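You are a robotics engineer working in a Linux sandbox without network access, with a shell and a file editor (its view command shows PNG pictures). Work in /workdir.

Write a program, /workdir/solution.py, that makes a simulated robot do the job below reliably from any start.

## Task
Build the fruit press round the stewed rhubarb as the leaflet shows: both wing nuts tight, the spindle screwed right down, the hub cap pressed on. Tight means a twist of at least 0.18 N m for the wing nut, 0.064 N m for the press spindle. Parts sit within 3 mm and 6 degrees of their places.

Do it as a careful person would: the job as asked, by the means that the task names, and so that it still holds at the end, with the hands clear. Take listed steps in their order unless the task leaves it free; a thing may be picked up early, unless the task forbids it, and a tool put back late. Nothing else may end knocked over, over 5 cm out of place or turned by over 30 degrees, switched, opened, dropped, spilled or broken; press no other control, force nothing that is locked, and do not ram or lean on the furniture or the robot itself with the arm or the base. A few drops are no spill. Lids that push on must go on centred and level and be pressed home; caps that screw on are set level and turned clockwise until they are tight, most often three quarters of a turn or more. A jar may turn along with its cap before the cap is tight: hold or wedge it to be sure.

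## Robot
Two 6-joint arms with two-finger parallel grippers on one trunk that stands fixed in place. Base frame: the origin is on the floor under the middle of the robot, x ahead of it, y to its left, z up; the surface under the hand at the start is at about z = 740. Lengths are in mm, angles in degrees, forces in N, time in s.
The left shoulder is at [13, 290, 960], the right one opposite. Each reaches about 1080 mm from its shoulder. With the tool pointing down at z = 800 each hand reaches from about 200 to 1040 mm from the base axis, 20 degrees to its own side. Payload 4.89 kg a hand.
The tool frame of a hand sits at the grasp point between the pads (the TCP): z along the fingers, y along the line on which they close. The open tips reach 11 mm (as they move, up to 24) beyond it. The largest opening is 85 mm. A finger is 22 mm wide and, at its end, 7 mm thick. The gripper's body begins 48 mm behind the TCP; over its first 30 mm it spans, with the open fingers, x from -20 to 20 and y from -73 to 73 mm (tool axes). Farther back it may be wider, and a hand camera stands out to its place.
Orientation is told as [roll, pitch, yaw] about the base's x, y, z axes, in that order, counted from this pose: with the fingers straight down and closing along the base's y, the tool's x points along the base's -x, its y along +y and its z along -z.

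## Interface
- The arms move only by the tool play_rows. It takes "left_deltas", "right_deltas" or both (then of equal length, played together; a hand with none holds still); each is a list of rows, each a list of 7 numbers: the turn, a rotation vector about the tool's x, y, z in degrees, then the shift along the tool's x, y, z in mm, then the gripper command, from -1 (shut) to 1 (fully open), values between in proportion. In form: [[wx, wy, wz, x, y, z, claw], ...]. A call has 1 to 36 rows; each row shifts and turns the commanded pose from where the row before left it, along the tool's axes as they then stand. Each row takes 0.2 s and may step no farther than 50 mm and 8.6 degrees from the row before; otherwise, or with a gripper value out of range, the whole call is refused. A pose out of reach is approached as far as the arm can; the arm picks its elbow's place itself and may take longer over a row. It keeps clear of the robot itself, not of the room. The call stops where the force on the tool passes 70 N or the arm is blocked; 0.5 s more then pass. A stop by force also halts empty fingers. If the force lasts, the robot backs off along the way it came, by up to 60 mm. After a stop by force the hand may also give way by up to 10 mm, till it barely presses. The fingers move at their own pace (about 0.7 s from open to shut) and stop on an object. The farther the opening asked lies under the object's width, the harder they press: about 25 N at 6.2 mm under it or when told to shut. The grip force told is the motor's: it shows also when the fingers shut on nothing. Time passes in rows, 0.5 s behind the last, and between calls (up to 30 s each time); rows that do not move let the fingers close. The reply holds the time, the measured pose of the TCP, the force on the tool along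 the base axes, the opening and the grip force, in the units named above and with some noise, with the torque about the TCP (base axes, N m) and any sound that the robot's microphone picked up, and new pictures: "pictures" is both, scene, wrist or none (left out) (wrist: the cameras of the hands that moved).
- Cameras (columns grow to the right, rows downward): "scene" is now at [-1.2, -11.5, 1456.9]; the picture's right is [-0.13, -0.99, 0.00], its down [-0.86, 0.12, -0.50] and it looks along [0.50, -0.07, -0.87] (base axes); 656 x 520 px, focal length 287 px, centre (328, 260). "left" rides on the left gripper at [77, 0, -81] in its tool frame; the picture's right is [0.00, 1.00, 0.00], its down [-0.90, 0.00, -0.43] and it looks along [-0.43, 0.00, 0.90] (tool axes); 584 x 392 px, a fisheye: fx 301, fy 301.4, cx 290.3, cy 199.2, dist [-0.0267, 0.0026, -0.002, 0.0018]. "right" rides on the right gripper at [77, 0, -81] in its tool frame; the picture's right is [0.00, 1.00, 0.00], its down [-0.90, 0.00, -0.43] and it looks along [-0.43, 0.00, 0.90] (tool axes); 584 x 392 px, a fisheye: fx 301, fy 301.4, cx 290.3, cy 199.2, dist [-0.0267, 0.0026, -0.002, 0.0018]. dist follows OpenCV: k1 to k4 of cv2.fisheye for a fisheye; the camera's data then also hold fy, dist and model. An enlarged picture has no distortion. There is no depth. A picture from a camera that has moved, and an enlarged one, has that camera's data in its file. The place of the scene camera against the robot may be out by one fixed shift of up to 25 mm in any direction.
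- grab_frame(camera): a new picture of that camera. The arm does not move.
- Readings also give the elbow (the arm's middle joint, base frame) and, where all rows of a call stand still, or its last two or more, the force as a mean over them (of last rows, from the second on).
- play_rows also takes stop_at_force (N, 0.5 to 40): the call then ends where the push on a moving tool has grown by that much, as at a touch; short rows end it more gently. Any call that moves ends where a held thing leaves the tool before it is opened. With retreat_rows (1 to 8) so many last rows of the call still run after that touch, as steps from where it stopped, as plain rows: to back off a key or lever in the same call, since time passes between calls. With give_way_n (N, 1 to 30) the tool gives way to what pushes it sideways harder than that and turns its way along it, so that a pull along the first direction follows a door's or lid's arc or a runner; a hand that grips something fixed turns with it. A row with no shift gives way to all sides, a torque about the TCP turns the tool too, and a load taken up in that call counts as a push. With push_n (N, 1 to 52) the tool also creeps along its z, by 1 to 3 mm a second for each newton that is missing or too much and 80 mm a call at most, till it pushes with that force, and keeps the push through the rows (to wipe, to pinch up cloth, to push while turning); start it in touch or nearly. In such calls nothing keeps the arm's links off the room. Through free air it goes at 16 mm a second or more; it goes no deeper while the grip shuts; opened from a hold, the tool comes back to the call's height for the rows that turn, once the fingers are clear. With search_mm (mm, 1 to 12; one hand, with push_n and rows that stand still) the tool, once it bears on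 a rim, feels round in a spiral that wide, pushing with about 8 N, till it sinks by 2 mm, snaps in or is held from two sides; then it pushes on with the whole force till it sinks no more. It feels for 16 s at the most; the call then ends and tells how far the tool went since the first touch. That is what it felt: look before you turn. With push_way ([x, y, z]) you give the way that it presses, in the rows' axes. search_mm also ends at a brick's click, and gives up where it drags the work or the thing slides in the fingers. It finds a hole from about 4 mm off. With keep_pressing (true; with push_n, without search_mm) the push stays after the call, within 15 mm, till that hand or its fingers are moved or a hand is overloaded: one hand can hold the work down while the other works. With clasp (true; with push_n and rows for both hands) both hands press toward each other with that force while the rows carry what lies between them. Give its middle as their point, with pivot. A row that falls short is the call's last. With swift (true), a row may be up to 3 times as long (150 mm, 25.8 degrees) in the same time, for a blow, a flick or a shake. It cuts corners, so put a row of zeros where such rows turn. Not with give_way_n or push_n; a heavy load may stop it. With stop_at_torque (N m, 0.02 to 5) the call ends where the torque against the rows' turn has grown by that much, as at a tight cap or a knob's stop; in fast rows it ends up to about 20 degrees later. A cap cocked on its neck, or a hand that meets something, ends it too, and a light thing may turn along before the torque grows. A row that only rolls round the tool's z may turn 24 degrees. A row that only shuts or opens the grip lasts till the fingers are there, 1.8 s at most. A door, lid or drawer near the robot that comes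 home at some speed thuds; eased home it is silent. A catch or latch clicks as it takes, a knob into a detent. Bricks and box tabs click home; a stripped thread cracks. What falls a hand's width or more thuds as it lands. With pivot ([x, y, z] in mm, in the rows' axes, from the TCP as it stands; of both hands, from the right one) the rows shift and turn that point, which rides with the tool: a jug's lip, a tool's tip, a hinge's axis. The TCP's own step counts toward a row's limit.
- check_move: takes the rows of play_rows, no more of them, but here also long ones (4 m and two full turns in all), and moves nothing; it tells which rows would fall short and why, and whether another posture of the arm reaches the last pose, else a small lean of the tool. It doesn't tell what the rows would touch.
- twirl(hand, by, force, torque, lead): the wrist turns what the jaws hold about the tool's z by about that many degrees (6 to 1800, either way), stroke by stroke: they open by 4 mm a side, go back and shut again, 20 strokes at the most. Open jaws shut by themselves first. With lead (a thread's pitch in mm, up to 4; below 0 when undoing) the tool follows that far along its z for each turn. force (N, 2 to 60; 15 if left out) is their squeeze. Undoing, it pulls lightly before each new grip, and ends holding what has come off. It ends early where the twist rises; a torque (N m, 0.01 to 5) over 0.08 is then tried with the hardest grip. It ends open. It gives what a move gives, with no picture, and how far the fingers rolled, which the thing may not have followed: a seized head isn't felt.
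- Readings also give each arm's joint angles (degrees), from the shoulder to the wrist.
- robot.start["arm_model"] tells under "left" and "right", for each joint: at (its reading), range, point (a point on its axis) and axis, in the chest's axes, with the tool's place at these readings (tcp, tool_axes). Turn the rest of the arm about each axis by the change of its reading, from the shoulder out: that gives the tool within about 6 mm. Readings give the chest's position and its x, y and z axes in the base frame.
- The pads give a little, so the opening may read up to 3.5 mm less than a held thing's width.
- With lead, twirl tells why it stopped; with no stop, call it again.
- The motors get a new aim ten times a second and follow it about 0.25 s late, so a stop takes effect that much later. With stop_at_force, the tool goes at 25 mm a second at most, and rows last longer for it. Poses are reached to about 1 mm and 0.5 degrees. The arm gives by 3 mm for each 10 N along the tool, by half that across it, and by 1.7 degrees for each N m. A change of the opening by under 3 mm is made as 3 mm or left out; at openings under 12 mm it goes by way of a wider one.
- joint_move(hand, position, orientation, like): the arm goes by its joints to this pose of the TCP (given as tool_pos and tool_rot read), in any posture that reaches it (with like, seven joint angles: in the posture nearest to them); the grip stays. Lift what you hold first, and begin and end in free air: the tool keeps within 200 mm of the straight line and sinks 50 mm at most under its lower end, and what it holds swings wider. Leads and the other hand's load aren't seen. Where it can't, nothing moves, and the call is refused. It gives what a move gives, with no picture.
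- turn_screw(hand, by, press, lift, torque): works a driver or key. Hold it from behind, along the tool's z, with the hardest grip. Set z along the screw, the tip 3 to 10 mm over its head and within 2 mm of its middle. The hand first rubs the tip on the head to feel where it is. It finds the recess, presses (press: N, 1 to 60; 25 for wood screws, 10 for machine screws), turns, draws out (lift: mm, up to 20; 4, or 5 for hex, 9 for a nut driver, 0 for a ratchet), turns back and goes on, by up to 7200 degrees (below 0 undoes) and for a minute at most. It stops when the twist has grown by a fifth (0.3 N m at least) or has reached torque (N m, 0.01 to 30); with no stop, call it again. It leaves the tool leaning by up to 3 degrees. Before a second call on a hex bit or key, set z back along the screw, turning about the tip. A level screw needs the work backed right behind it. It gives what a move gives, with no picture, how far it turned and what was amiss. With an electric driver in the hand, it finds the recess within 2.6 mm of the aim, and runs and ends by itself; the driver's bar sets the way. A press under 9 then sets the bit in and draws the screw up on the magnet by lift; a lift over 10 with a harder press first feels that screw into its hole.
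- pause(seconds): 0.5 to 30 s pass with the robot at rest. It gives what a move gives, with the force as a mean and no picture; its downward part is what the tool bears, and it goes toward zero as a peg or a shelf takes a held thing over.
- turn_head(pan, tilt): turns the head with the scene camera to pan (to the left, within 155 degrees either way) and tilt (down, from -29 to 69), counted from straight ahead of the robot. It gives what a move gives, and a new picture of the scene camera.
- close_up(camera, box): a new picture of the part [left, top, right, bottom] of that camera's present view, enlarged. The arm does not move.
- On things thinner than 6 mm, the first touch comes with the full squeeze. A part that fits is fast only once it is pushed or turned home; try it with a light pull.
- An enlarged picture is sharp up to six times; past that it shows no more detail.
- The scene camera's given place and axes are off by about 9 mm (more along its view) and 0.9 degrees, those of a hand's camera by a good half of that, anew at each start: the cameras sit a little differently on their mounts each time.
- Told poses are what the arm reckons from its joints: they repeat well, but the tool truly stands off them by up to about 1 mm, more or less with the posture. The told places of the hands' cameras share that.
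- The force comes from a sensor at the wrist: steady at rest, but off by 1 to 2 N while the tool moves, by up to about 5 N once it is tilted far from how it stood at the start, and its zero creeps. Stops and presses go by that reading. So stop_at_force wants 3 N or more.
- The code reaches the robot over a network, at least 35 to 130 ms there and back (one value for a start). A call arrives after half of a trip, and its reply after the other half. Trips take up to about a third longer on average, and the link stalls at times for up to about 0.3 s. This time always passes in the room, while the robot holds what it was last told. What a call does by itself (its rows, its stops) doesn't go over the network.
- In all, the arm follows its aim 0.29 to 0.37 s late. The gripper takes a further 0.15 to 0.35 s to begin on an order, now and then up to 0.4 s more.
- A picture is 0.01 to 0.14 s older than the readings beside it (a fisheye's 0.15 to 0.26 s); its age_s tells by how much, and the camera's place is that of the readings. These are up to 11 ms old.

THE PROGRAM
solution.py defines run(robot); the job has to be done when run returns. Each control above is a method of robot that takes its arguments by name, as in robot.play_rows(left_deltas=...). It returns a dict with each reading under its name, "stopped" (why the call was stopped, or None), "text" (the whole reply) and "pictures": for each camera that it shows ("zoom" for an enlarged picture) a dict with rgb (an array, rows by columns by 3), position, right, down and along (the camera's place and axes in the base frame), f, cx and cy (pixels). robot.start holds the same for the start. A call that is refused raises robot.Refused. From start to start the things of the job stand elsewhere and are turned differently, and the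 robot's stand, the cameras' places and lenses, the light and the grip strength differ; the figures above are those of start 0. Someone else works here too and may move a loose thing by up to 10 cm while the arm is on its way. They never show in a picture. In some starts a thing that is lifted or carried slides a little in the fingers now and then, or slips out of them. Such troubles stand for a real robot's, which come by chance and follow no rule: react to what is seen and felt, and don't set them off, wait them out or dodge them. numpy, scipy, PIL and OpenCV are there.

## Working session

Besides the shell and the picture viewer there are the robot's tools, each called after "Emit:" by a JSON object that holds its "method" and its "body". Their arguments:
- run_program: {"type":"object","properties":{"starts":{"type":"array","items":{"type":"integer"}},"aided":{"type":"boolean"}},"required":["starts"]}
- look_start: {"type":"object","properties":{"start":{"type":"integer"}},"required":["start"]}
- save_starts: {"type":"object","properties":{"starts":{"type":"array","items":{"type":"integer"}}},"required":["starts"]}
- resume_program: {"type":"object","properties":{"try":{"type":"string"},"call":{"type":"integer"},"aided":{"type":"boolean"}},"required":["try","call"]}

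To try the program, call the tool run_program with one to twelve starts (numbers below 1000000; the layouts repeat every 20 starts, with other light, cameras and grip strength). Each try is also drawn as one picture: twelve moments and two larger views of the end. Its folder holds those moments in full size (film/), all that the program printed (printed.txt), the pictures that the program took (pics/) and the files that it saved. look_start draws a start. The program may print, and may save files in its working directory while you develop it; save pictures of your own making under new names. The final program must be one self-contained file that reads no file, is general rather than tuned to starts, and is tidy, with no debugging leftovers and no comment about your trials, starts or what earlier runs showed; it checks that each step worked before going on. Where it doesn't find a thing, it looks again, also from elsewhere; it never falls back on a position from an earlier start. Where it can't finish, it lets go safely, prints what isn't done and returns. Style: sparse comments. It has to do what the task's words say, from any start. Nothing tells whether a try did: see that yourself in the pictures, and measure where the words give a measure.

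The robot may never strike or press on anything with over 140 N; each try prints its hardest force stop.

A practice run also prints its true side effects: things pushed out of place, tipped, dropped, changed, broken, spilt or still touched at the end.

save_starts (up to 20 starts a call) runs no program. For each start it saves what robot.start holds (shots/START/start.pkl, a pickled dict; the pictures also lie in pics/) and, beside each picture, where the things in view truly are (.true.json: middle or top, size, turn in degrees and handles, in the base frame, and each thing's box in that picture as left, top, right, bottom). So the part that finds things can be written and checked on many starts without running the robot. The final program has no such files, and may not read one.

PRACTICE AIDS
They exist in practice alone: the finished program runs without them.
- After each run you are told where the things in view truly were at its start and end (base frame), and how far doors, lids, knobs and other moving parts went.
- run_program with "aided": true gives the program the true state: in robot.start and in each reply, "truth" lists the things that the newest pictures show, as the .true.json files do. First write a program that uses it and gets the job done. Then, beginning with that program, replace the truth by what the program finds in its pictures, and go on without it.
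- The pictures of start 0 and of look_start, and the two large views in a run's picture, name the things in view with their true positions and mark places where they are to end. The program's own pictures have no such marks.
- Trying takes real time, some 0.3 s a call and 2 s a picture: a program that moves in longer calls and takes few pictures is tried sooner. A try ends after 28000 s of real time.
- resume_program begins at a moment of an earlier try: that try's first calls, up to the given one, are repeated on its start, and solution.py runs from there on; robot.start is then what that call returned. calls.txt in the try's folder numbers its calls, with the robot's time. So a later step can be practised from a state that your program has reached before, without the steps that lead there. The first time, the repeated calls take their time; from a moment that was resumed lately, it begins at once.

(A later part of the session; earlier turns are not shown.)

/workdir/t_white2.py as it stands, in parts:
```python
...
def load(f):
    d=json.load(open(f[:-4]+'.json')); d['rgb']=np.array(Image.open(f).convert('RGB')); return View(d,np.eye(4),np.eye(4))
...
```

```bash
cd /workdir && ls runs/034_start1042 | grep -v '^o\|^v' ; cat lg.sh; wc -l runs/034_start1042/log.txt; grep -n -i "survey\|trouble\|step\|slip" runs/034_start1042/log.txt | sed -n 1,120p | cut -c1-200
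```

```text
calls.txt
film
film.png
log.txt
pics
printed.txt
solution.py
state00.pkl
state01.pkl
state02.pkl
state03.pkl
state04.pkl
state05.pkl
state06.pkl
state07.pkl
state08.pkl
state09.pkl
state10.pkl
state11.pkl
state12.pkl
state13.pkl
#!/bin/bash
# lg.sh RUN START FROM TO [width] : log lines by call number
awk -v a=$3 -v b=$4 '{c=substr($0,9,4)+0} c>=a&&c<=b' runs/$1_start$2/log.txt | grep -v "  found" | sed -e 's/^ *[0-9.]* *//; s/stopped in row//; s/ ([a-z]* hand)//; s/, /,/g; s/  */ /g; s/{} //; s/; the commanded pose is now.*//; s/stop_at_//g; s/(the readings are from after the stop)//' -e "s/'//g" | cut -c1-${5:-150}
1642 runs/034_start1042/log.txt
18:   63.9   39 SURVEY
47:   90.1   60 === STEP 0 juice pan wall 396 cpu 62
75:  163.7   91 === STEP 1 basket wall 482 cpu 67
105:  219.0  125 === STEP 2 half-round board wall 565 cpu 76
133:  274.5  156 === STEP 3 half-round board wall 634 cpu 81
161:  322.5  187 === STEP 4 pressing block wall 696 cpu 85
189:  371.5  218 === STEP 5 pressing block wall 757 cpu 90
219:  427.1  252 === STEP 6 pressure pad wall 825 cpu 94
248:  475.8  284 === STEP 7 spacer collar wall 890 cpu 99
266:  511.5  303 TROUBLE in put : stopped in row 11 (right hand): the held thing left the tool; the commanded pose is now the measured one
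272:  523.6  310 SURVEY
313:  620.2  353 TROUBLE in put : stopped in row 5 (right hand): the held thing left the tool; the commanded pose is now the measured one
345:  691.4  391 === STEP 8 spacer collar wall 1301 cpu 170
373:  751.0  422 === STEP 9 cross beam wall 1380 cpu 179
400:  797.2  452 === STEP 10 washer wall 1456 cpu 183
428:  848.7  483 === STEP 11 washer wall 1528 cpu 187
456:  890.3  514 === STEP 12 wing nut wall 1595 cpu 190
481:  946.5  541 TROUBLE in put : stopped in row 9 (left hand): the held thing left the tool; the commanded pose is now the measured one
489:  962.1  551 SURVEY
524: 1093.7  596 SURVEY
548: 1189.7  627 SURVEY
589: 1305.8  669 SURVEY
630: 1390.5  709 SURVEY
672: 1471.8  750 SURVEY
714: 1553.5  791 SURVEY
756: 1640.9  832 SURVEY
797: 1726.1  872 SURVEY
838: 1805.5  912 SURVEY
1070: 2245.4 1144 === STEP 13 wing nut wall 3681 cpu 685
1071: 2245.4 1144 SURVEY
1113: 2342.2 1188 SURVEY
1153: 2426.5 1228 SURVEY
1193: 2509.6 1268 SURVEY
1233: 2584.3 1308 SURVEY
1234: 2584.3 1308 TROUBLE in survey : looking over the table again does not help
1258: 2609.9 1326 SURVEY
1259: 2609.9 1326 TROUBLE in survey : looking over the table again does not help
1285: 2656.3 1346 SURVEY
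1286: 2656.3 1346 TROUBLE in survey : looking over the table again does not help
1310: 2700.3 1364 SURVEY
1311: 2700.3 1364 TROUBLE in survey : looking over the table again does not help
1335: 2743.5 1382 SURVEY
1336: 2743.5 1382 TROUBLE in survey : looking over the table again does not help
1360: 2784.8 1400 SURVEY
1361: 2784.8 1400 TROUBLE in survey : looking over the table again does not help
1385: 2826.0 1418 SURVEY
1386: 2826.0 1418 TROUBLE in survey : looking over the table again does not help
1410: 2868.2 1436 SURVEY
1411: 2868.2 1436 TROUBLE in survey : looking over the table again does not help
1435: 2911.1 1454 SURVEY
1436: 2911.1 1454 TROUBLE in survey : looking over the table again does not help
1460: 2936.6 1472 SURVEY
1461: 2936.6 1472 TROUBLE in survey : looking over the table again does not help
1485: 2961.6 1490 SURVEY
1486: 2961.6 1490 TROUBLE in survey : looking over the table again does not help
1510: 2986.9 1508 SURVEY
1511: 2986.9 1508 TROUBLE in survey : looking over the table again does not help
1535: 3011.8 1526 SURVEY
1536: 3011.8 1526 TROUBLE in survey : looking over the table again does not help
1560: 3037.1 1544 SURVEY
1561: 3037.1 1544 TROUBLE in survey : looking over the table again does not help
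1587: 3064.8 1564 SURVEY
1588: 3064.8 1564 TROUBLE in survey : looking over the table again does not help
1613: 3091.4 1583 SURVEY
1614: 3091.4 1583 TROUBLE in survey : looking over the table again does not help
1638: 3135.8 1601 SURVEY
1639: 3135.8 1601 TROUBLE in survey : looking over the table again does not help
1641: 3135.8 1601 TROUBLE in fit_part : looking over the table again does not help
```

```bash
cd /workdir && cat src/90_debug.py
```

```text
# ---------------------------------------------------------------- DEBUG (development builds only)
import time, pickle, traceback, base64, os
np.set_printoptions(precision=1, suppress=True, linewidth=200)
LOG = open('log.txt', 'w')
DBG = dict(t=0, calls=0, job=None, shots=[], t0=time.time())
def log(*a): print('%7.1f %4d' % (DBG['t'], DBG['calls']), *a, file=LOG, flush=True)
def ps(T):
    return '%s tilt %.1f yaw %.1f' % (T[:3, 3], tilt_of(T), yaw_of(T))
class Spy:
    def __init__(s, robot): s.r = robot; s.start = robot.start; s.Refused = robot.Refused
    def __getattr__(s, name):
        f = getattr(s.r, name)
        def call(**kw):
            if DBG['calls'] > MAX_CALLS: log('TOO MANY CALLS'); raise SystemExit
            r = f(**kw); DBG['calls'] += 1; DBG['t'] = r.get('time', DBG['t']) or DBG['t']; DBG['reply'] = r
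            if name == 'check_move' and 'short' in r['text']: log('   check:', r['text'][:200])
            if name in ('play_rows', 'pause'):
                h = DBG['job'].arm.hand if name == 'pause' else [k for k in kw if k.endswith('_deltas')][0][:-7]
                opts = {k: v for k, v in kw.items() if not k.endswith('_deltas')}
                extra = [l[:220] for l in r['text'].split('\n') if l.strip() and not l.startswith(('time', 'left_', 'right_', 'chest', 'head pan', 'left joints', 'right joints', 'stops so far'))]
                if opts or r['stopped'] or extra or VERBOSE:
                    log('     .', h[0], len(kw.get(h + '_deltas', [])), opts, r[h + '_tool_pos'], r[h + '_tool_rot'], 'F', r[h + '_ft_force'], 'T', r[h + '_torque'], 'gap', r[h + '_finger_gap'], r[h + '_gripper_force'], ('STOP ' + r['stopped'][:150]) if r['stopped'] else '', [e for e in extra if not (r['stopped'] and r['stopped'][:30] in e)] or '')
            return r
        return call
VERBOSE = True
MAX_CALLS = 2200
def wrap_method(cls, name, before=None, after=None):
    f = getattr(cls, name)
    def g(self, *a, **k):
        c = before(self, *a, **k) if before else None
        try: r = f(self, *a, **k)
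        except Trouble as e:
            if not getattr(e, 'logged', 0): log('TROUBLE in', name, ':', e); e.logged = 1
            raise
        if after: after(self, r, c, *a, **k)
        return r
    setattr(cls, name, g)
def draw(view, items, tag):
    im = view.rgb[..., ::-1].copy()
    for shape, T in items:
        for u in view.outline(shape, T)[1]: cv2.circle(im, (int(round(u[0] * 8)), int(round(u[1] * 8))), 6, (0, 255, 0), -1, cv2.LINE_AA, 3)
    cv2.putText(im, '%d %s' % (view.call, tag), (4, 18), 0, .6, (0, 255, 255), 2)
    cv2.imwrite('o%04d_%s.jpg' % (view.call, tag.split()[0]), im, [cv2.IMWRITE_JPEG_QUALITY, 85])
def keep(self, view, c, *a, **k):
    view.call = DBG['calls']; DBG['shots'].append(view); DBG['shots'] = DBG['shots'][-8:]
    job = DBG['job']
    pickle.dump(dict(mat_colour=self.mat_colour, rgb=view.rgb, tool=view.tool, mount=view.mount.copy(), in_tool=view.in_tool, f=view.f, centre=view.centre, gap=self.gap, hand=self.hand, hold=self.hold if self.held else None,
                     held=self.held and self.held.kind.name, things=[(t.kind.name, t.T, t.fitted) for t in self.bench.things], mat=self.bench.mat.T, base=self.base, done=job.done), open('v%04d.pkl' % view.call, 'wb')) if SAVE_VIEWS else None
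SAVE_VIEWS = True
wrap_method(Arm, 'look', after=keep)
wrap_method(Bench, 'identify', after=lambda s, r, c, *a: DBG.update(share=r[0]))
wrap_method(Arm, 'hubs', lambda s: log('- HUBS'))
def after_inspect(self, ok, T0, thing):
    share = DBG['share']
    log('inspect', thing.kind.name, '%.2f' % share, ps(thing.T), 'moved %.1f %.1f' % apart(T0, thing.T), 'miss %.1f %.1f %.1f' % STEPS[self.done].miss(thing.T, self.arm.base), 'roll %.0f' % np.degrees(np.arcsin(thing.T[2, 0])))
    for v in DBG['shots'][-2:]: draw(v, [(thing.shape, thing.T)], 'inspect %.2f' % share)
wrap_method(Job, 'inspect', lambda s, t: t.T, after_inspect)
_ll = Job.last_look
def last_look(self, thing):
    T0 = thing.T
    try: _ll(self, thing)
    finally:
        v = DBG['shots'][-1]; sh = support([v], thing.shape, thing.T); log('last look %.2f' % sh, ps(thing.T), 'moved %.1f %.1f' % apart(T0, thing.T)); draw(v, [(thing.shape, thing.T)], 'last %.2f' % sh)
Job.last_look = last_look
def after_hold(self, r, H0):
    a = self.arm; v = DBG['shots'][-1]; sh = support([v], a.held.shape, a.tool @ a.hold); m = a.held.shape.middle
    log('hold %.2f' % sh, 'shift', apply(a.hold, m) - apply(H0, m), 'turn', rotvec(a.hold[:3, :3] @ H0[:3, :3].T), 'gap', a.gap); draw(v, [(a.held.shape, a.tool @ a.hold)], 'hold %.2f' % sh)
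wrap_method(Job, 'check_hold', lambda s: s.arm.hold, after_hold)
def after_survey(self, r, c):
    for t in self.bench.things:
        if not t.fitted: log('  found', t.kind.name, t.middle, 'tilt %.0f yaw %.0f' % (tilt_of(t.T), yaw_of(t.T)))
    for v in among(DBG['shots'][-6:], []): draw(v, [(t.shape, t.T) for t in self.bench.things + [self.bench.mat]], 'survey')
wrap_method(Job, 'survey', lambda s: log('SURVEY'), after_survey)
def after_cal(self, r, c, arm):
    log('calibrated', arm.hand, ps(arm.base), 'mount', apply(arm.mount, LENS) - LENS, rotvec(arm.mount[:3, :3]), ['%.2f' % support([v], BASE.shape, arm.base) for v in DBG['shots'][-5:]])
    for v in DBG['shots'][-5:]: draw(v, [(BASE.shape, arm.base)], 'cal')
wrap_method(Job, 'calibrate_camera', after=after_cal)
def state(job):
    ts = lambda L: [(t.kind.name, t.T, t.fitted) for t in L]
    return dict(things=ts(job.bench.things), room=[t.T for t in job.bench.room], mat=job.bench.mat.T, done=job.done, colours={h: a.mat_colour for h, a in job.arms.items()}, hand=job.arm.hand, surveys=job.surveys,
                arms={h: (a.mount, a.base, a.aim, a.opening, a.camera.in_tool, a.camera.f, a.camera.centre, a.camera.dist) for h, a in job.arms.items()})
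def before_step(self, step):
    log('=== STEP', self.done, step.kind.name, 'wall %.0f cpu %.0f' % (time.time() - DBG['t0'], time.process_time()))
    pickle.dump(dict(state(self), calls=DBG['calls']), open('state%02d.pkl' % self.done, 'wb'))
    if self.done >= STOP_AT: raise SystemExit
wrap_method(Job, 'fit_part', before_step)
wrap_method(Job, 'follow_base', lambda s: s.arm.base, lambda s, r, B: log('- follow_base', ps(s.arm.base), 'moved %.1f %.1f' % apart(B, s.arm.base)))
for n in ('nudge', 'pick', 'put', 'lower', 'start_thread', 'take_for_turning', 'screw_down', 'tighten', 'press_home', 'recover', 'set_down'):
    wrap_method(Job, n, lambda s, *a, n=n, **k: log('-', n, s.arm.hand))
_plans = plans
def plans(arms, thing, step, ranks):
    for arm, g in _plans(arms, thing, step, ranks):
        log('plan', arm.hand, 'pinch', g.pinch.middle, 'facing', g.facing, 'lean', g.lean, 'depth', g.depth, 'aside', g.aside, thing.kind.name, ps(g.at(thing.T))); yield arm, g
STOP_AT = 99
RESUME = None
_Job_init = Job.__init__
def job_init(self, robot):
    DBG['job'] = self
    if RESUME: robot.start = dict(robot.start, pictures={h: robot.r.grab_frame(camera=h)['pictures'][h] for h in SIDE})
    _Job_init(self, robot)
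    if not RESUME: return
    S = pickle.loads(base64.b64decode(RESUME)); b = self.bench; kinds = {k.name: k for k in [*KIT, BASE, REST]}; DBG['calls'] = S['calls'] + 2
    for name, T, fitted in S['things']: b.things.append(Thing(kinds[name], T)); b.things[-1].fitted = fitted
    self.furnish(b.things.pop(0).T, S['mat'], S['room'][1]); b.things.insert(0, b.things.pop()); b.unseen = []
    self.done, self.arm, self.surveys = S['done'], self.arms[S['hand']], S['surveys']
    for h, (m, base, aim, op, it, f, c, d) in S['arms'].items():
        a = self.arms[h]; a.mat_colour = S.get('colours', {}).get(h, MAT_COLOUR); a.mount[:] = m; a.base, a.aim, a.opening = base, aim, op
    self.build = self.assemble
Job.__init__ = job_init
_run = run
def run(robot):
    try: _run(Spy(robot))
    except SystemExit: pass
    except Exception: log(traceback.format_exc()); print(traceback.format_exc()[-600:])
    log('END done', DBG['job'].done, 'wall %.0f cpu %.0f' % (time.time() - DBG['t0'], time.process_time()))
```

```bash
cd /workdir && grep -v "^ *[0-9.]* *[0-9]*  *\. " runs/034_start1042/log.txt | awk '{c=substr($0,9,4)+0} c>=514&&c<=1330' | cut -c1-210 | grep -v "found \(press\|hand\|hub\|spindle\|stand\)" | head -150
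```

```text
  890.3  514 inspect washer 0.97 [ 340.6 -108.8  918.6] tilt 1.5 yaw 29.7 moved 2.0 1.3 miss 1.1 -1.1 1.6 roll 1
  890.3  514 === STEP 12 wing nut wall 1595 cpu 190
  904.8  522 inspect wing nut 0.91 [ 278.6 -236.1  757. ] tilt 89.6 yaw -11.8 moved 1.4 4.1 miss 343.0 -184.0 89.6 roll 17
  904.8  522 - pick right
  904.8  522 plan left pinch [ 0.  0. 17.] facing 1 lean 0 depth 1.3 aside 0 wing nut [ 275.1 -252.8  772.9] tilt 180.0 yaw -101.8
  930.0  530 last look 0.98 [ 279.1 -235.7  757.8] tilt 89.5 yaw -11.8 moved 0.6 0.0
  940.8  538 hold 0.98 shift [-0.1 -0.1 -0.3] turn [ 0.1 -0.2  0. ] gap 41.3
  940.8  538 - put left
  946.5  541 TROUBLE in put : stopped in row 9 (left hand): the held thing left the tool; the commanded pose is now the measured one
  946.5  541 - recover left
  962.1  551 inspect wing nut 0.19 [ 311.4 -226.3 1043.3] tilt 107.0 yaw -16.7 moved 16.7 16.1 miss 328.1 99.2 107.0 roll 11
  962.1  551 SURVEY
  991.5  572   found washer rest [ 395.3 -239.8  753. ] tilt 0 yaw -0
  991.5  572   found washer rest [ 395.2 -179.9  752.7] tilt 0 yaw -0
  991.5  572   found wing nut [ 196.2 -168.5  748.2] tilt 88 yaw 45
  991.5  572   found wing nut [ 183.4 -175.3  747.5] tilt 89 yaw -92
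 1038.0  581 inspect wing nut 0.97 [ 189.8 -160.9  748.7] tilt 89.4 yaw 44.5 moved 1.6 9.0 miss 295.7 -192.2 89.4 roll -16
 1038.0  581 - pick right
 1038.0  581 plan right pinch [ 0.  0. 17.] facing 1 lean 0 depth 1.3 aside 0 wing nut [378.3 249.2 773.5] tilt 180.0 yaw -165.5
 1038.0  581 plan right pinch [0. 0. 9.] facing 1 lean 12 depth 6 aside 2 wing nut [ 197.5 -166.   768.5] tilt 168.0 yaw -135.4
 1093.7  596 inspect wing nut 0.65 [ 190.1 -161.   748.6] tilt 89.4 yaw 43.6 moved 15.4 135.6 miss 295.8 -192.3 89.4 roll -5
 1093.7  596 - pick right
 1093.7  596 - nudge right
 1093.7  596 SURVEY
 1147.7  617   found washer rest [ 395.3 -239.8  753. ] tilt 0 yaw -0
 1147.7  617   found washer rest [ 395.2 -179.9  752.7] tilt 0 yaw -0
 1147.7  617   found wing nut [ 292.4 -429.5  748.5] tilt 93 yaw 77
 1147.7  617   found wing nut [ 197.9 -169.   749.7] tilt 92 yaw 39
 1147.7  617 - recover left
 1189.7  627 inspect wing nut 0.63 [ 189.8 -161.1  748.5] tilt 89.9 yaw 43.4 moved 2.0 16.9 miss 296.1 -192.5 89.9 roll -19
 1189.7  627 SURVEY
 1242.2  648   found washer rest [ 395.3 -239.8  753. ] tilt 0 yaw -0
 1242.2  648   found washer rest [ 395.2 -179.9  752.7] tilt 0 yaw -0
 1242.2  648   found wing nut [ 291.  -430.4  746.5] tilt 93 yaw 78
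 1242.2  648   found wing nut [ 187.1 -175.8  749.7] tilt 89 yaw -116
 1290.9  658 inspect wing nut 0.92 [ 189.8 -161.2  747.6] tilt 89.0 yaw 43.8 moved 20.7 159.8 miss 296.2 -193.3 89.0 roll -18
 1290.9  658 - pick right
 1290.9  658 plan right pinch [ 0.  0. 17.] facing 1 lean 0 depth 1.3 aside 0 wing nut [378.6 251.1 772.7] tilt 180.0 yaw 163.8
 1290.9  658 plan right pinch [0. 0. 9.] facing 1 lean 12 depth 5 aside 2 wing nut [ 197.5 -166.2  767.9] tilt 168.0 yaw -135.9
 1290.9  659    check: right hand would fall short: row 8, 9, 10 (row 8: the arm would meet the robot's body; short by 21.0 mm and 0.0 degrees; no clear posture reaches the last pose from here; it does with the
 1290.9  660    check: right hand would fall short: row 8, 9, 10 (row 8: the arm would meet the robot's body; short by 21.0 mm and 0.0 degrees; no clear posture reaches the last pose from here; it does with the
 1290.9  661    check: right hand would fall short: row 8, 9, 10 (row 8: the arm would meet the robot's body; short by 21.0 mm and 0.0 degrees; no clear posture reaches the last pose from here; it does with the
 1290.9  661 plan left pinch [ 0.  0. 17.] facing 1 lean 0 depth 1.3 aside 0 wing nut [383.  255.3 772.7] tilt 180.0 yaw 103.8
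 1290.9  661 plan left pinch [0. 0. 9.] facing 0 lean -12 depth 5 aside -2 wing nut [ 197.5 -166.2  767.9] tilt 168.0 yaw 44.1
 1305.8  664    check: left hand would fall short: row 8, 9, 10 (row 8: the arm would meet the robot's body; short by 22.0 mm and 0.0 degrees; no clear posture reaches the last pose from here; it does with the 
 1305.8  665    check: left hand would fall short: row 8, 9, 10 (row 8: the arm would meet the robot's body; short by 21.0 mm and 0.0 degrees; no clear posture reaches the last pose from here; it does with the 
 1305.8  666    check: left hand would fall short: row 7, 8, 9 (row 7: the arm would meet the robot's body; short by 21.0 mm and 0.0 degrees; no clear posture reaches the last pose from here; it does with the t
 1305.8  666 plan left pinch [ 0.  0. 17.] facing 1 lean 0 depth 1.3 aside 0 wing nut [382.8 243.5 772.7] tilt 180.0 yaw -106.2
 1305.8  666 plan left pinch [0. 0. 9.] facing 1 lean 12 depth 5 aside 2 wing nut [ 197.5 -166.2  767.9] tilt 168.0 yaw -135.9
 1305.8  667    check: left hand would fall short: row 7, 8, 9 (row 7: the arm would meet the robot's body; short by 21.0 mm and 0.0 degrees; no clear posture reaches the last pose from here; it does with the t
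 1305.8  668    check: left hand would fall short: row 7, 8, 9 (row 7: the arm would meet the robot's body; short by 20.0 mm and 0.0 degrees; no clear posture reaches the last pose from here; it does with the t
 1305.8  669    check: left hand would fall short: row 8, 9, 10 (row 8: the arm would meet the robot's body; short by 21.0 mm and 0.0 degrees; no clear posture reaches the last pose from here; it does with the 
 1305.8  669 - nudge left
 1305.8  669 SURVEY
 1337.7  691   found washer rest [ 395.3 -239.8  753. ] tilt 0 yaw -0
 1337.7  691   found washer rest [ 395.2 -179.9  752.7] tilt 0 yaw -0
 1337.7  691   found wing nut [ 292.2 -430.   748. ] tilt 92 yaw 78
 1337.7  691   found wing nut [ 200.9 -174.3  747.5] tilt 121 yaw -152
 1337.7  691 - recover right
 1379.3  698 inspect wing nut 0.90 [ 189.6 -160.9  749.2] tilt 91.1 yaw 45.0 moved 27.0 160.5 miss 295.8 -192.0 91.0 roll -15
 1379.3  698 - pick right
 1379.3  698 plan right pinch [ 0.  0. 17.] facing 1 lean 0 depth 1.3 aside 0 wing nut [378.6 248.6 773.4] tilt 180.0 yaw -165.0
 1379.3  698 plan right pinch [0. 0. 9.] facing 1 lean 12 depth 5 aside 0 wing nut [ 198.8 -164.4  768.1] tilt 168.0 yaw -135.3
 1379.3  699    check: right hand would fall short: row 6, 7, 8 (row 6: the arm would meet the robot's body; short by 21.0 mm and 0.0 degrees; no clear posture reaches the last pose from here; it does with the 
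 1379.3  700    check: right hand would fall short: row 6, 7, 8 (row 6: the arm would meet the robot's body; short by 21.0 mm and 0.0 degrees; no clear posture reaches the last pose from here; it does with the 
 1379.3  701    check: right hand would fall short: row 6, 7, 8 (row 6: the arm would meet the robot's body; short by 21.0 mm and 0.0 degrees; no clear posture reaches the last pose from here; it does with the 
 1379.3  701 plan left pinch [ 0.  0. 17.] facing 1 lean 0 depth 1.3 aside 0 wing nut [382.9 256.1 773.4] tilt 180.0 yaw 105.0
 1379.3  701 plan left pinch [0. 0. 9.] facing 0 lean -12 depth 5 aside 0 wing nut [ 198.8 -164.4  768.1] tilt 168.0 yaw 44.7
 1390.5  704    check: left hand would fall short: row 8, 9, 10 (row 8: the arm would meet the robot's body; short by 20.0 mm and 0.0 degrees; no clear posture reaches the last pose from here; it does with the 
 1390.5  705    check: left hand would fall short: row 8, 9, 10 (row 8: the arm would meet the robot's body; short by 21.0 mm and 0.0 degrees; no clear posture reaches the last pose from here; it does with the 
 1390.5  706    check: left hand would fall short: row 7, 8, 9 (row 7: the arm would meet the robot's body; short by 21.0 mm and 0.0 degrees; no clear posture reaches the last pose from here; it does with the t
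 1390.5  706 plan left pinch [ 0.  0. 17.] facing 1 lean 0 depth 1.3 aside 0 wing nut [382.9 244.2 773.4] tilt 180.0 yaw -105.0
 1390.5  706 plan left pinch [0. 0. 9.] facing 1 lean 12 depth 5 aside 0 wing nut [ 198.8 -164.4  768.1] tilt 168.0 yaw -135.3
 1390.5  707    check: left hand would fall short: row 7, 8, 9 (row 7: the arm would meet the robot's body; short by 21.0 mm and 0.0 degrees; no clear posture reaches the last pose from here; it does with the t
 1390.5  708    check: left hand would fall short: row 7, 8, 9 (row 7: the arm would meet the robot's body; short by 20.0 mm and 0.0 degrees; no clear posture reaches the last pose from here; it does with the t
 1390.5  709    check: left hand would fall short: row 8, 9, 10 (row 8: the arm would meet the robot's body; short by 21.0 mm and 0.0 degrees; no clear posture reaches the last pose from here; it does with the 
 1390.5  709 - nudge left
 1390.5  709 SURVEY
 1421.5  731   found washer rest [ 395.3 -239.8  753. ] tilt 0 yaw -0
 1421.5  731   found washer rest [ 395.2 -179.9  752.7] tilt 0 yaw -0
 1421.5  731   found wing nut [ 291.4 -431.5  747.6] tilt 90 yaw 78
 1421.5  731   found wing nut [ 188.5 -180.8  749.7] tilt 1 yaw 84
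 1421.5  731 - recover right
 1457.9  739 inspect wing nut 0.93 [ 189.8 -161.1  748.1] tilt 90.3 yaw 43.8 moved 21.8 103.6 miss 296.1 -193.0 90.3 roll -18
 1457.9  739 - pick right
 1457.9  739 plan right pinch [ 0.  0. 17.] facing 1 lean 0 depth 1.3 aside 0 wing nut [378.2 252.9 772.3] tilt 180.0 yaw 163.8
 1457.9  739 plan right pinch [0. 0. 9.] facing 1 lean 12 depth 5 aside 0 wing nut [ 198.9 -164.8  768.2] tilt 168.0 yaw -136.3
 1457.9  740    check: right hand would fall short: row 7, 8, 9 (row 7: the arm would meet the robot's body; short by 21.0 mm and 0.0 degrees; no clear posture reaches the last pose from here; it does with the 
 1457.9  741    check: right hand would fall short: row 7, 8, 9 (row 7: the arm would meet the robot's body; short by 21.0 mm and 0.0 degrees; no clear posture reaches the last pose from here; it does with the 
 1457.9  742    check: right hand would fall short: row 7, 8, 9 (row 7: the arm would meet the robot's body; short by 21.0 mm and 0.0 degrees; no clear posture reaches the last pose from here; it does with the 
 1457.9  742 plan left pinch [ 0.  0. 17.] facing 1 lean 0 depth 1.3 aside 0 wing nut [382.6 257.1 772.3] tilt 180.0 yaw 103.8
 1457.9  742 plan left pinch [0. 0. 9.] facing 0 lean -12 depth 5 aside 0 wing nut [ 198.9 -164.8  768.2] tilt 168.0 yaw 43.7
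 1471.8  745    check: left hand would fall short: row 8, 9, 10 (row 8: the arm would meet the robot's body; short by 22.0 mm and 0.0 degrees; no clear posture reaches the last pose from here; it does with the 
 1471.8  746    check: left hand would fall short: row 8, 9, 10 (row 8: the arm would meet the robot's body; short by 22.0 mm and 0.0 degrees; no clear posture reaches the last pose from here; it does with the 
 1471.8  747    check: left hand would fall short: row 7, 8, 9 (row 7: the arm would meet the robot's body; short by 21.0 mm and 0.0 degrees; no clear posture reaches the last pose from here; it does with the t
 1471.8  747 plan left pinch [ 0.  0. 17.] facing 1 lean 0 depth 1.3 aside 0 wing nut [382.4 245.2 772.3] tilt 180.0 yaw -106.2
 1471.8  747 plan left pinch [0. 0. 9.] facing 1 lean 12 depth 5 aside 0 wing nut [ 198.9 -164.8  768.2] tilt 168.0 yaw -136.3
 1471.8  748    check: left hand would fall short: row 7, 8, 9 (row 7: the arm would meet the robot's body; short by 21.0 mm and 0.0 degrees; no clear posture reaches the last pose from here; it does with the t
 1471.8  749    check: left hand would fall short: row 7, 8, 9 (row 7: the arm would meet the robot's body; short by 20.0 mm and 0.0 degrees; no clear posture reaches the last pose from here; it does with the t
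 1471.8  750    check: left hand would fall short: row 8, 9, 10 (row 8: the arm would meet the robot's body; short by 21.0 mm and 0.0 degrees; no clear posture reaches the last pose from here; it does with the 
 1471.8  750 - nudge left
 1471.8  750 SURVEY
 1504.3  773   found washer rest [ 395.3 -239.8  753. ] tilt 0 yaw -0
 1504.3  773   found washer rest [ 395.2 -179.9  752.7] tilt 0 yaw -0
 1504.3  773   found wing nut [ 291.9 -429.2  747. ] tilt 94 yaw 79
 1504.3  773   found wing nut [ 205.9 -156.4  747. ] tilt 89 yaw -145
 1504.3  773 - recover right
 1541.8  780 inspect wing nut 0.93 [ 189.5 -160.9  748.3] tilt 90.4 yaw 43.8 moved 23.0 171.3 miss 296.1 -192.8 90.4 roll -17
 1541.8  780 - pick right
 1541.8  780 plan right pinch [ 0.  0. 17.] facing 1 lean 0 depth 1.3 aside 0 wing nut [377.9 248.2 772.7] tilt 180.0 yaw -166.2
 1541.8  780 plan right pinch [0. 0. 9.] facing 1 lean 12 depth 5 aside 2 wing nut [ 197.2 -166.   768.1] tilt 168.0 yaw -136.3
 1541.8  781    check: right hand would fall short: row 6, 7, 8 (row 6: the arm would meet the robot's body; short by 21.0 mm and 0.0 degrees; no clear posture reaches the last pose from here; it does with the 
 1541.8  782    check: right hand would fall short: row 6, 7, 8 (row 6: the arm would meet the robot's body; short by 23.0 mm and 0.0 degrees; no clear posture reaches the last pose from here; it does with the 
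 1541.8  783    check: right hand would fall short: row 6, 7, 8 (row 6: the arm would meet the robot's body; short by 21.0 mm and 0.0 degrees; no clear posture reaches the last pose from here; it does with the 
 1541.8  783 plan left pinch [ 0.  0. 17.] facing 1 lean 0 depth 1.3 aside 0 wing nut [382.5 255.6 772.7] tilt 180.0 yaw 103.8
 1541.8  783 plan left pinch [0. 0. 9.] facing 0 lean -12 depth 5 aside -2 wing nut [ 197.2 -166.   768.1] tilt 168.0 yaw 43.7
 1553.5  786    check: left hand would fall short: row 8, 9, 10 (row 8: the arm would meet the robot's body; short by 22.0 mm and 0.0 degrees; no clear posture reaches the last pose from here; it does with the 
 1553.5  787    check: left hand would fall short: row 8, 9, 10 (row 8: the arm would meet the robot's body; short by 22.0 mm and 0.0 degrees; no clear posture reaches the last pose from here; it does with the 
 1553.5  788    check: left hand would fall short: row 7, 8, 9 (row 7: the arm would meet the robot's body; short by 21.0 mm and 0.0 degrees; no clear posture reaches the last pose from here; it does with the t
 1553.5  788 plan left pinch [ 0.  0. 17.] facing 1 lean 0 depth 1.3 aside 0 wing nut [382.2 243.7 772.7] tilt 180.0 yaw -106.2
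 1553.5  788 plan left pinch [0. 0. 9.] facing 1 lean 12 depth 5 aside 2 wing nut [ 197.2 -166.   768.1] tilt 168.0 yaw -136.3
 1553.5  789    check: left hand would fall short: row 7, 8, 9 (row 7: the arm would meet the robot's body; short by 21.0 mm and 0.0 degrees; no clear posture reaches the last pose from here; it does with the t
 1553.5  790    check: left hand would fall short: row 7, 8, 9 (row 7: the arm would meet the robot's body; short by 22.0 mm and 0.0 degrees; no clear posture reaches the last pose from here; it does with the t
 1553.5  791    check: left hand would fall short: row 8, 9, 10 (row 8: the arm would meet the robot's body; short by 22.0 mm and 0.0 degrees; no clear posture reaches the last pose from here; it does with the 
 1553.5  791 - nudge left
 1553.5  791 SURVEY
 1584.8  813   found washer rest [ 395.3 -239.8  753. ] tilt 0 yaw -0
 1584.8  813   found washer rest [ 395.2 -179.9  752.7] tilt 0 yaw -0
 1584.8  813   found wing nut [ 291.3 -430.2  746.9] tilt 93 yaw 78
 1584.8  813   found wing nut [ 187.1 -175.5  750.5] tilt 87 yaw -117
 1584.8  813 - recover right
 1626.5  821 inspect wing nut 0.92 [ 189.9 -161.2  748.2] tilt 88.9 yaw 43.5 moved 20.5 160.7 miss 296.1 -192.6 88.9 roll -19
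 1626.5  821 - pick right
 1626.5  821 plan right pinch [ 0.  0. 17.] facing 1 lean 0 depth 1.3 aside 0 wing nut [378.3 251.1 772.6] tilt 180.0 yaw 163.5
 1626.5  821 plan right pinch [0. 0. 9.] facing 1 lean 12 depth 5 aside 0 wing nut [ 199.1 -164.9  768.5] tilt 168.0 yaw -136.1
 1626.5  822    check: right hand would fall short: row 8, 9, 10 (row 8: the arm would meet the robot's body; short by 21.0 mm and 0.0 degrees; no clear posture reaches the last pose from here; it does with the
 1626.5  823    check: right hand would fall short: row 8, 9, 10 (row 8: the arm would meet the robot's body; short by 20.0 mm and 0.0 degrees; no clear posture reaches the last pose from here; it does with the
 1626.5  824    check: right hand would fall short: row 8, 9, 10 (row 8: the arm would meet the robot's body; short by 21.0 mm and 0.0 degrees; no clear posture reaches the last pose from here; it does with the
 1626.5  824 plan left pinch [ 0.  0. 17.] facing 1 lean 0 depth 1.3 aside 0 wing nut [382.7 255.4 772.6] tilt 180.0 yaw 103.5
 1626.5  824 plan left pinch [0. 0. 9.] facing 0 lean -12 depth 5 aside 0 wing nut [ 199.1 -164.9  768.5] tilt 168.0 yaw 43.9
 1640.9  827    check: left hand would fall short: row 8, 9, 10 (row 8: the arm would meet the robot's body; short by 20.0 mm and 0.0 degrees; no clear posture reaches the last pose from here; it does with the 
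 1640.9  828    check: left hand would fall short: row 8, 9, 10 (row 8: the arm would meet the robot's body; short by 21.0 mm and 0.0 degrees; no clear posture reaches the last pose from here; it does with the 
 1640.9  829    check: left hand would fall short: row 7, 8, 9 (row 7: the arm would meet the robot's body; short by 21.0 mm and 0.0 degrees; no clear posture reaches the last pose from here; it does with the t
 1640.9  829 plan left pinch [ 0.  0. 17.] facing 1 lean 0 depth 1.3 aside 0 wing nut [382.5 243.5 772.6] tilt 180.0 yaw -106.5
 1640.9  829 plan left pinch [0. 0. 9.] facing 1 lean 12 depth 5 aside 0 wing nut [ 199.1 -164.9  768.5] tilt 168.0 yaw -136.1
 1640.9  830    check: left hand would fall short: row 7, 8, 9 (row 7: the arm would meet the robot's body; short by 21.0 mm and 0.0 degrees; no clear posture reaches the last pose from here; it does with the t
 1640.9  831    check: left hand would fall short: row 7, 8, 9 (row 7: the arm would meet the robot's body; short by 20.0 mm and 0.0 degrees; no clear posture reaches the last pose from here; it does with the t
 1640.9  832    check: left hand would fall short: row 8, 9, 10 (row 8: the arm would meet the robot's body; short by 21.0 mm and 0.0 degrees; no clear posture reaches the last pose from here; it does with the 
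 1640.9  832 - nudge left
 1640.9  832 SURVEY
```

```bash
cd /workdir && grep -n "TABLE_MARGIN" src/*.py | head; grep "short" runs/034_start1042/calls.txt | head -2; ls runs/034_start1042/film | head -20; python3 - <<'E'
import pickle,glob,numpy as np
np.set_printoptions(precision=0,suppress=True)
seen={}
for f in sorted(glob.glob('runs/02[678]_start*/state00.pkl')+glob.glob('runs/034_start*/state00.pkl')):
    s=int(f.split('start')[1].split('/')[0]); S=pickle.load(open(f,'rb'))
    seen[s]=(s%20,S['things'][0][1][:3,3],S['mat'][:3,3],round(np.degrees(np.arctan2(S['mat'][1,0],S['mat'][0,0]))))
for s,v in sorted(seen.items(),key=lambda kv:kv[1][0]): print(s,*v)
E
```

```text
src/20_parts.py:5:TABLE_HEIGHT, MAT_THICKNESS, TABLE_MARGIN = 740.0, 9.0, 40.0
src/40_bench.py:77:        off, on_table = (np.abs(local) - half).max(1), local[:, 1] > -half[1] - TABLE_MARGIN
00_0s.png
01_47s.png
02_159s.png
03_253s.png
04_495s.png
05_761s.png
06_1047s.png
07_1306s.png
08_1794s.png
09_2209s.png
10_2906s.png
11_3137s.png
160 0 [339. -59. 749.] [384. -58. 749.] -90
1020 0 [340. -60. 749.] [385. -58. 749.] -90
200 0 [340. -60. 750.] [385. -59. 750.] -90
161 1 [440. -59. 750.] [484. -57. 750.] -90
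162 2 [340. -11. 750.] [385.  -8. 750.] -90
1042 2 [340. -10. 750.] [385.  -9. 750.] -90
1062 2 [340. -10. 750.] [385.  -8. 749.] -90
202 2 [341. -11. 750.] [385.  -9. 749.] -90
183 3 [640. -60. 749.] [684. -59. 749.] -90
164 4 [391. -59. 750.] [435. -57. 750.] -90
185 5 [440. -60. 749.] [485. -58. 749.] -90
186 6 [490.  39. 750.] [535.  41. 750.] -90
187 7 [340. -10. 749.] [385.  -8. 749.] -90
1007 7 [340. -10. 750.] [384.  -8. 749.] -90
1067 7 [340. -10. 749.] [384.  -8. 749.] -90
168 8 [440. -10. 749.] [485.  -9. 749.] -90
169 9 [ 339. -110.  749.] [ 384. -108.  749.] -90
190 10 [390. -10. 749.] [434.  -9. 749.] -90
171 11 [339. -10. 749.] [384.  -8. 749.] -90
1091 11 [339. -11. 749.] [384.  -8. 749.] -90
211 11 [340. -11. 750.] [385.  -8. 750.] -90
172 12 [ 340. -111.  749.] [ 384. -108.  749.] -90
192 12 [ 340. -110.  749.] [ 384. -107.  749.] -90
212 12 [ 340. -110.  750.] [ 385. -108.  749.] -90
173 13 [440. -10. 750.] [485.  -8. 750.] -90
194 14 [ 390. -110.  749.] [ 434. -108.  749.] -90
1034 14 [ 390. -110.  749.] [ 434. -112.  749.] -90
1094 14 [ 390. -110.  750.] [ 435. -108.  750.] -90
175 15 [390. -10. 749.] [435.  -9. 749.] -90
176 16 [340. -60. 749.] [384. -58. 749.] -90
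197 17 [490. -60. 749.] [534. -58. 749.] -90
1057 17 [490. -60. 750.] [534. -58. 750.] -90
198 18 [439.  -9. 749.] [484.  -7. 749.] -90
179 19 [390. -60. 749.] [435. -58. 749.] -90
199 19 [389. -61. 748.] [433. -58. 748.] -90
219 19 [390. -59. 749.] [434. -58. 749.] -90
```

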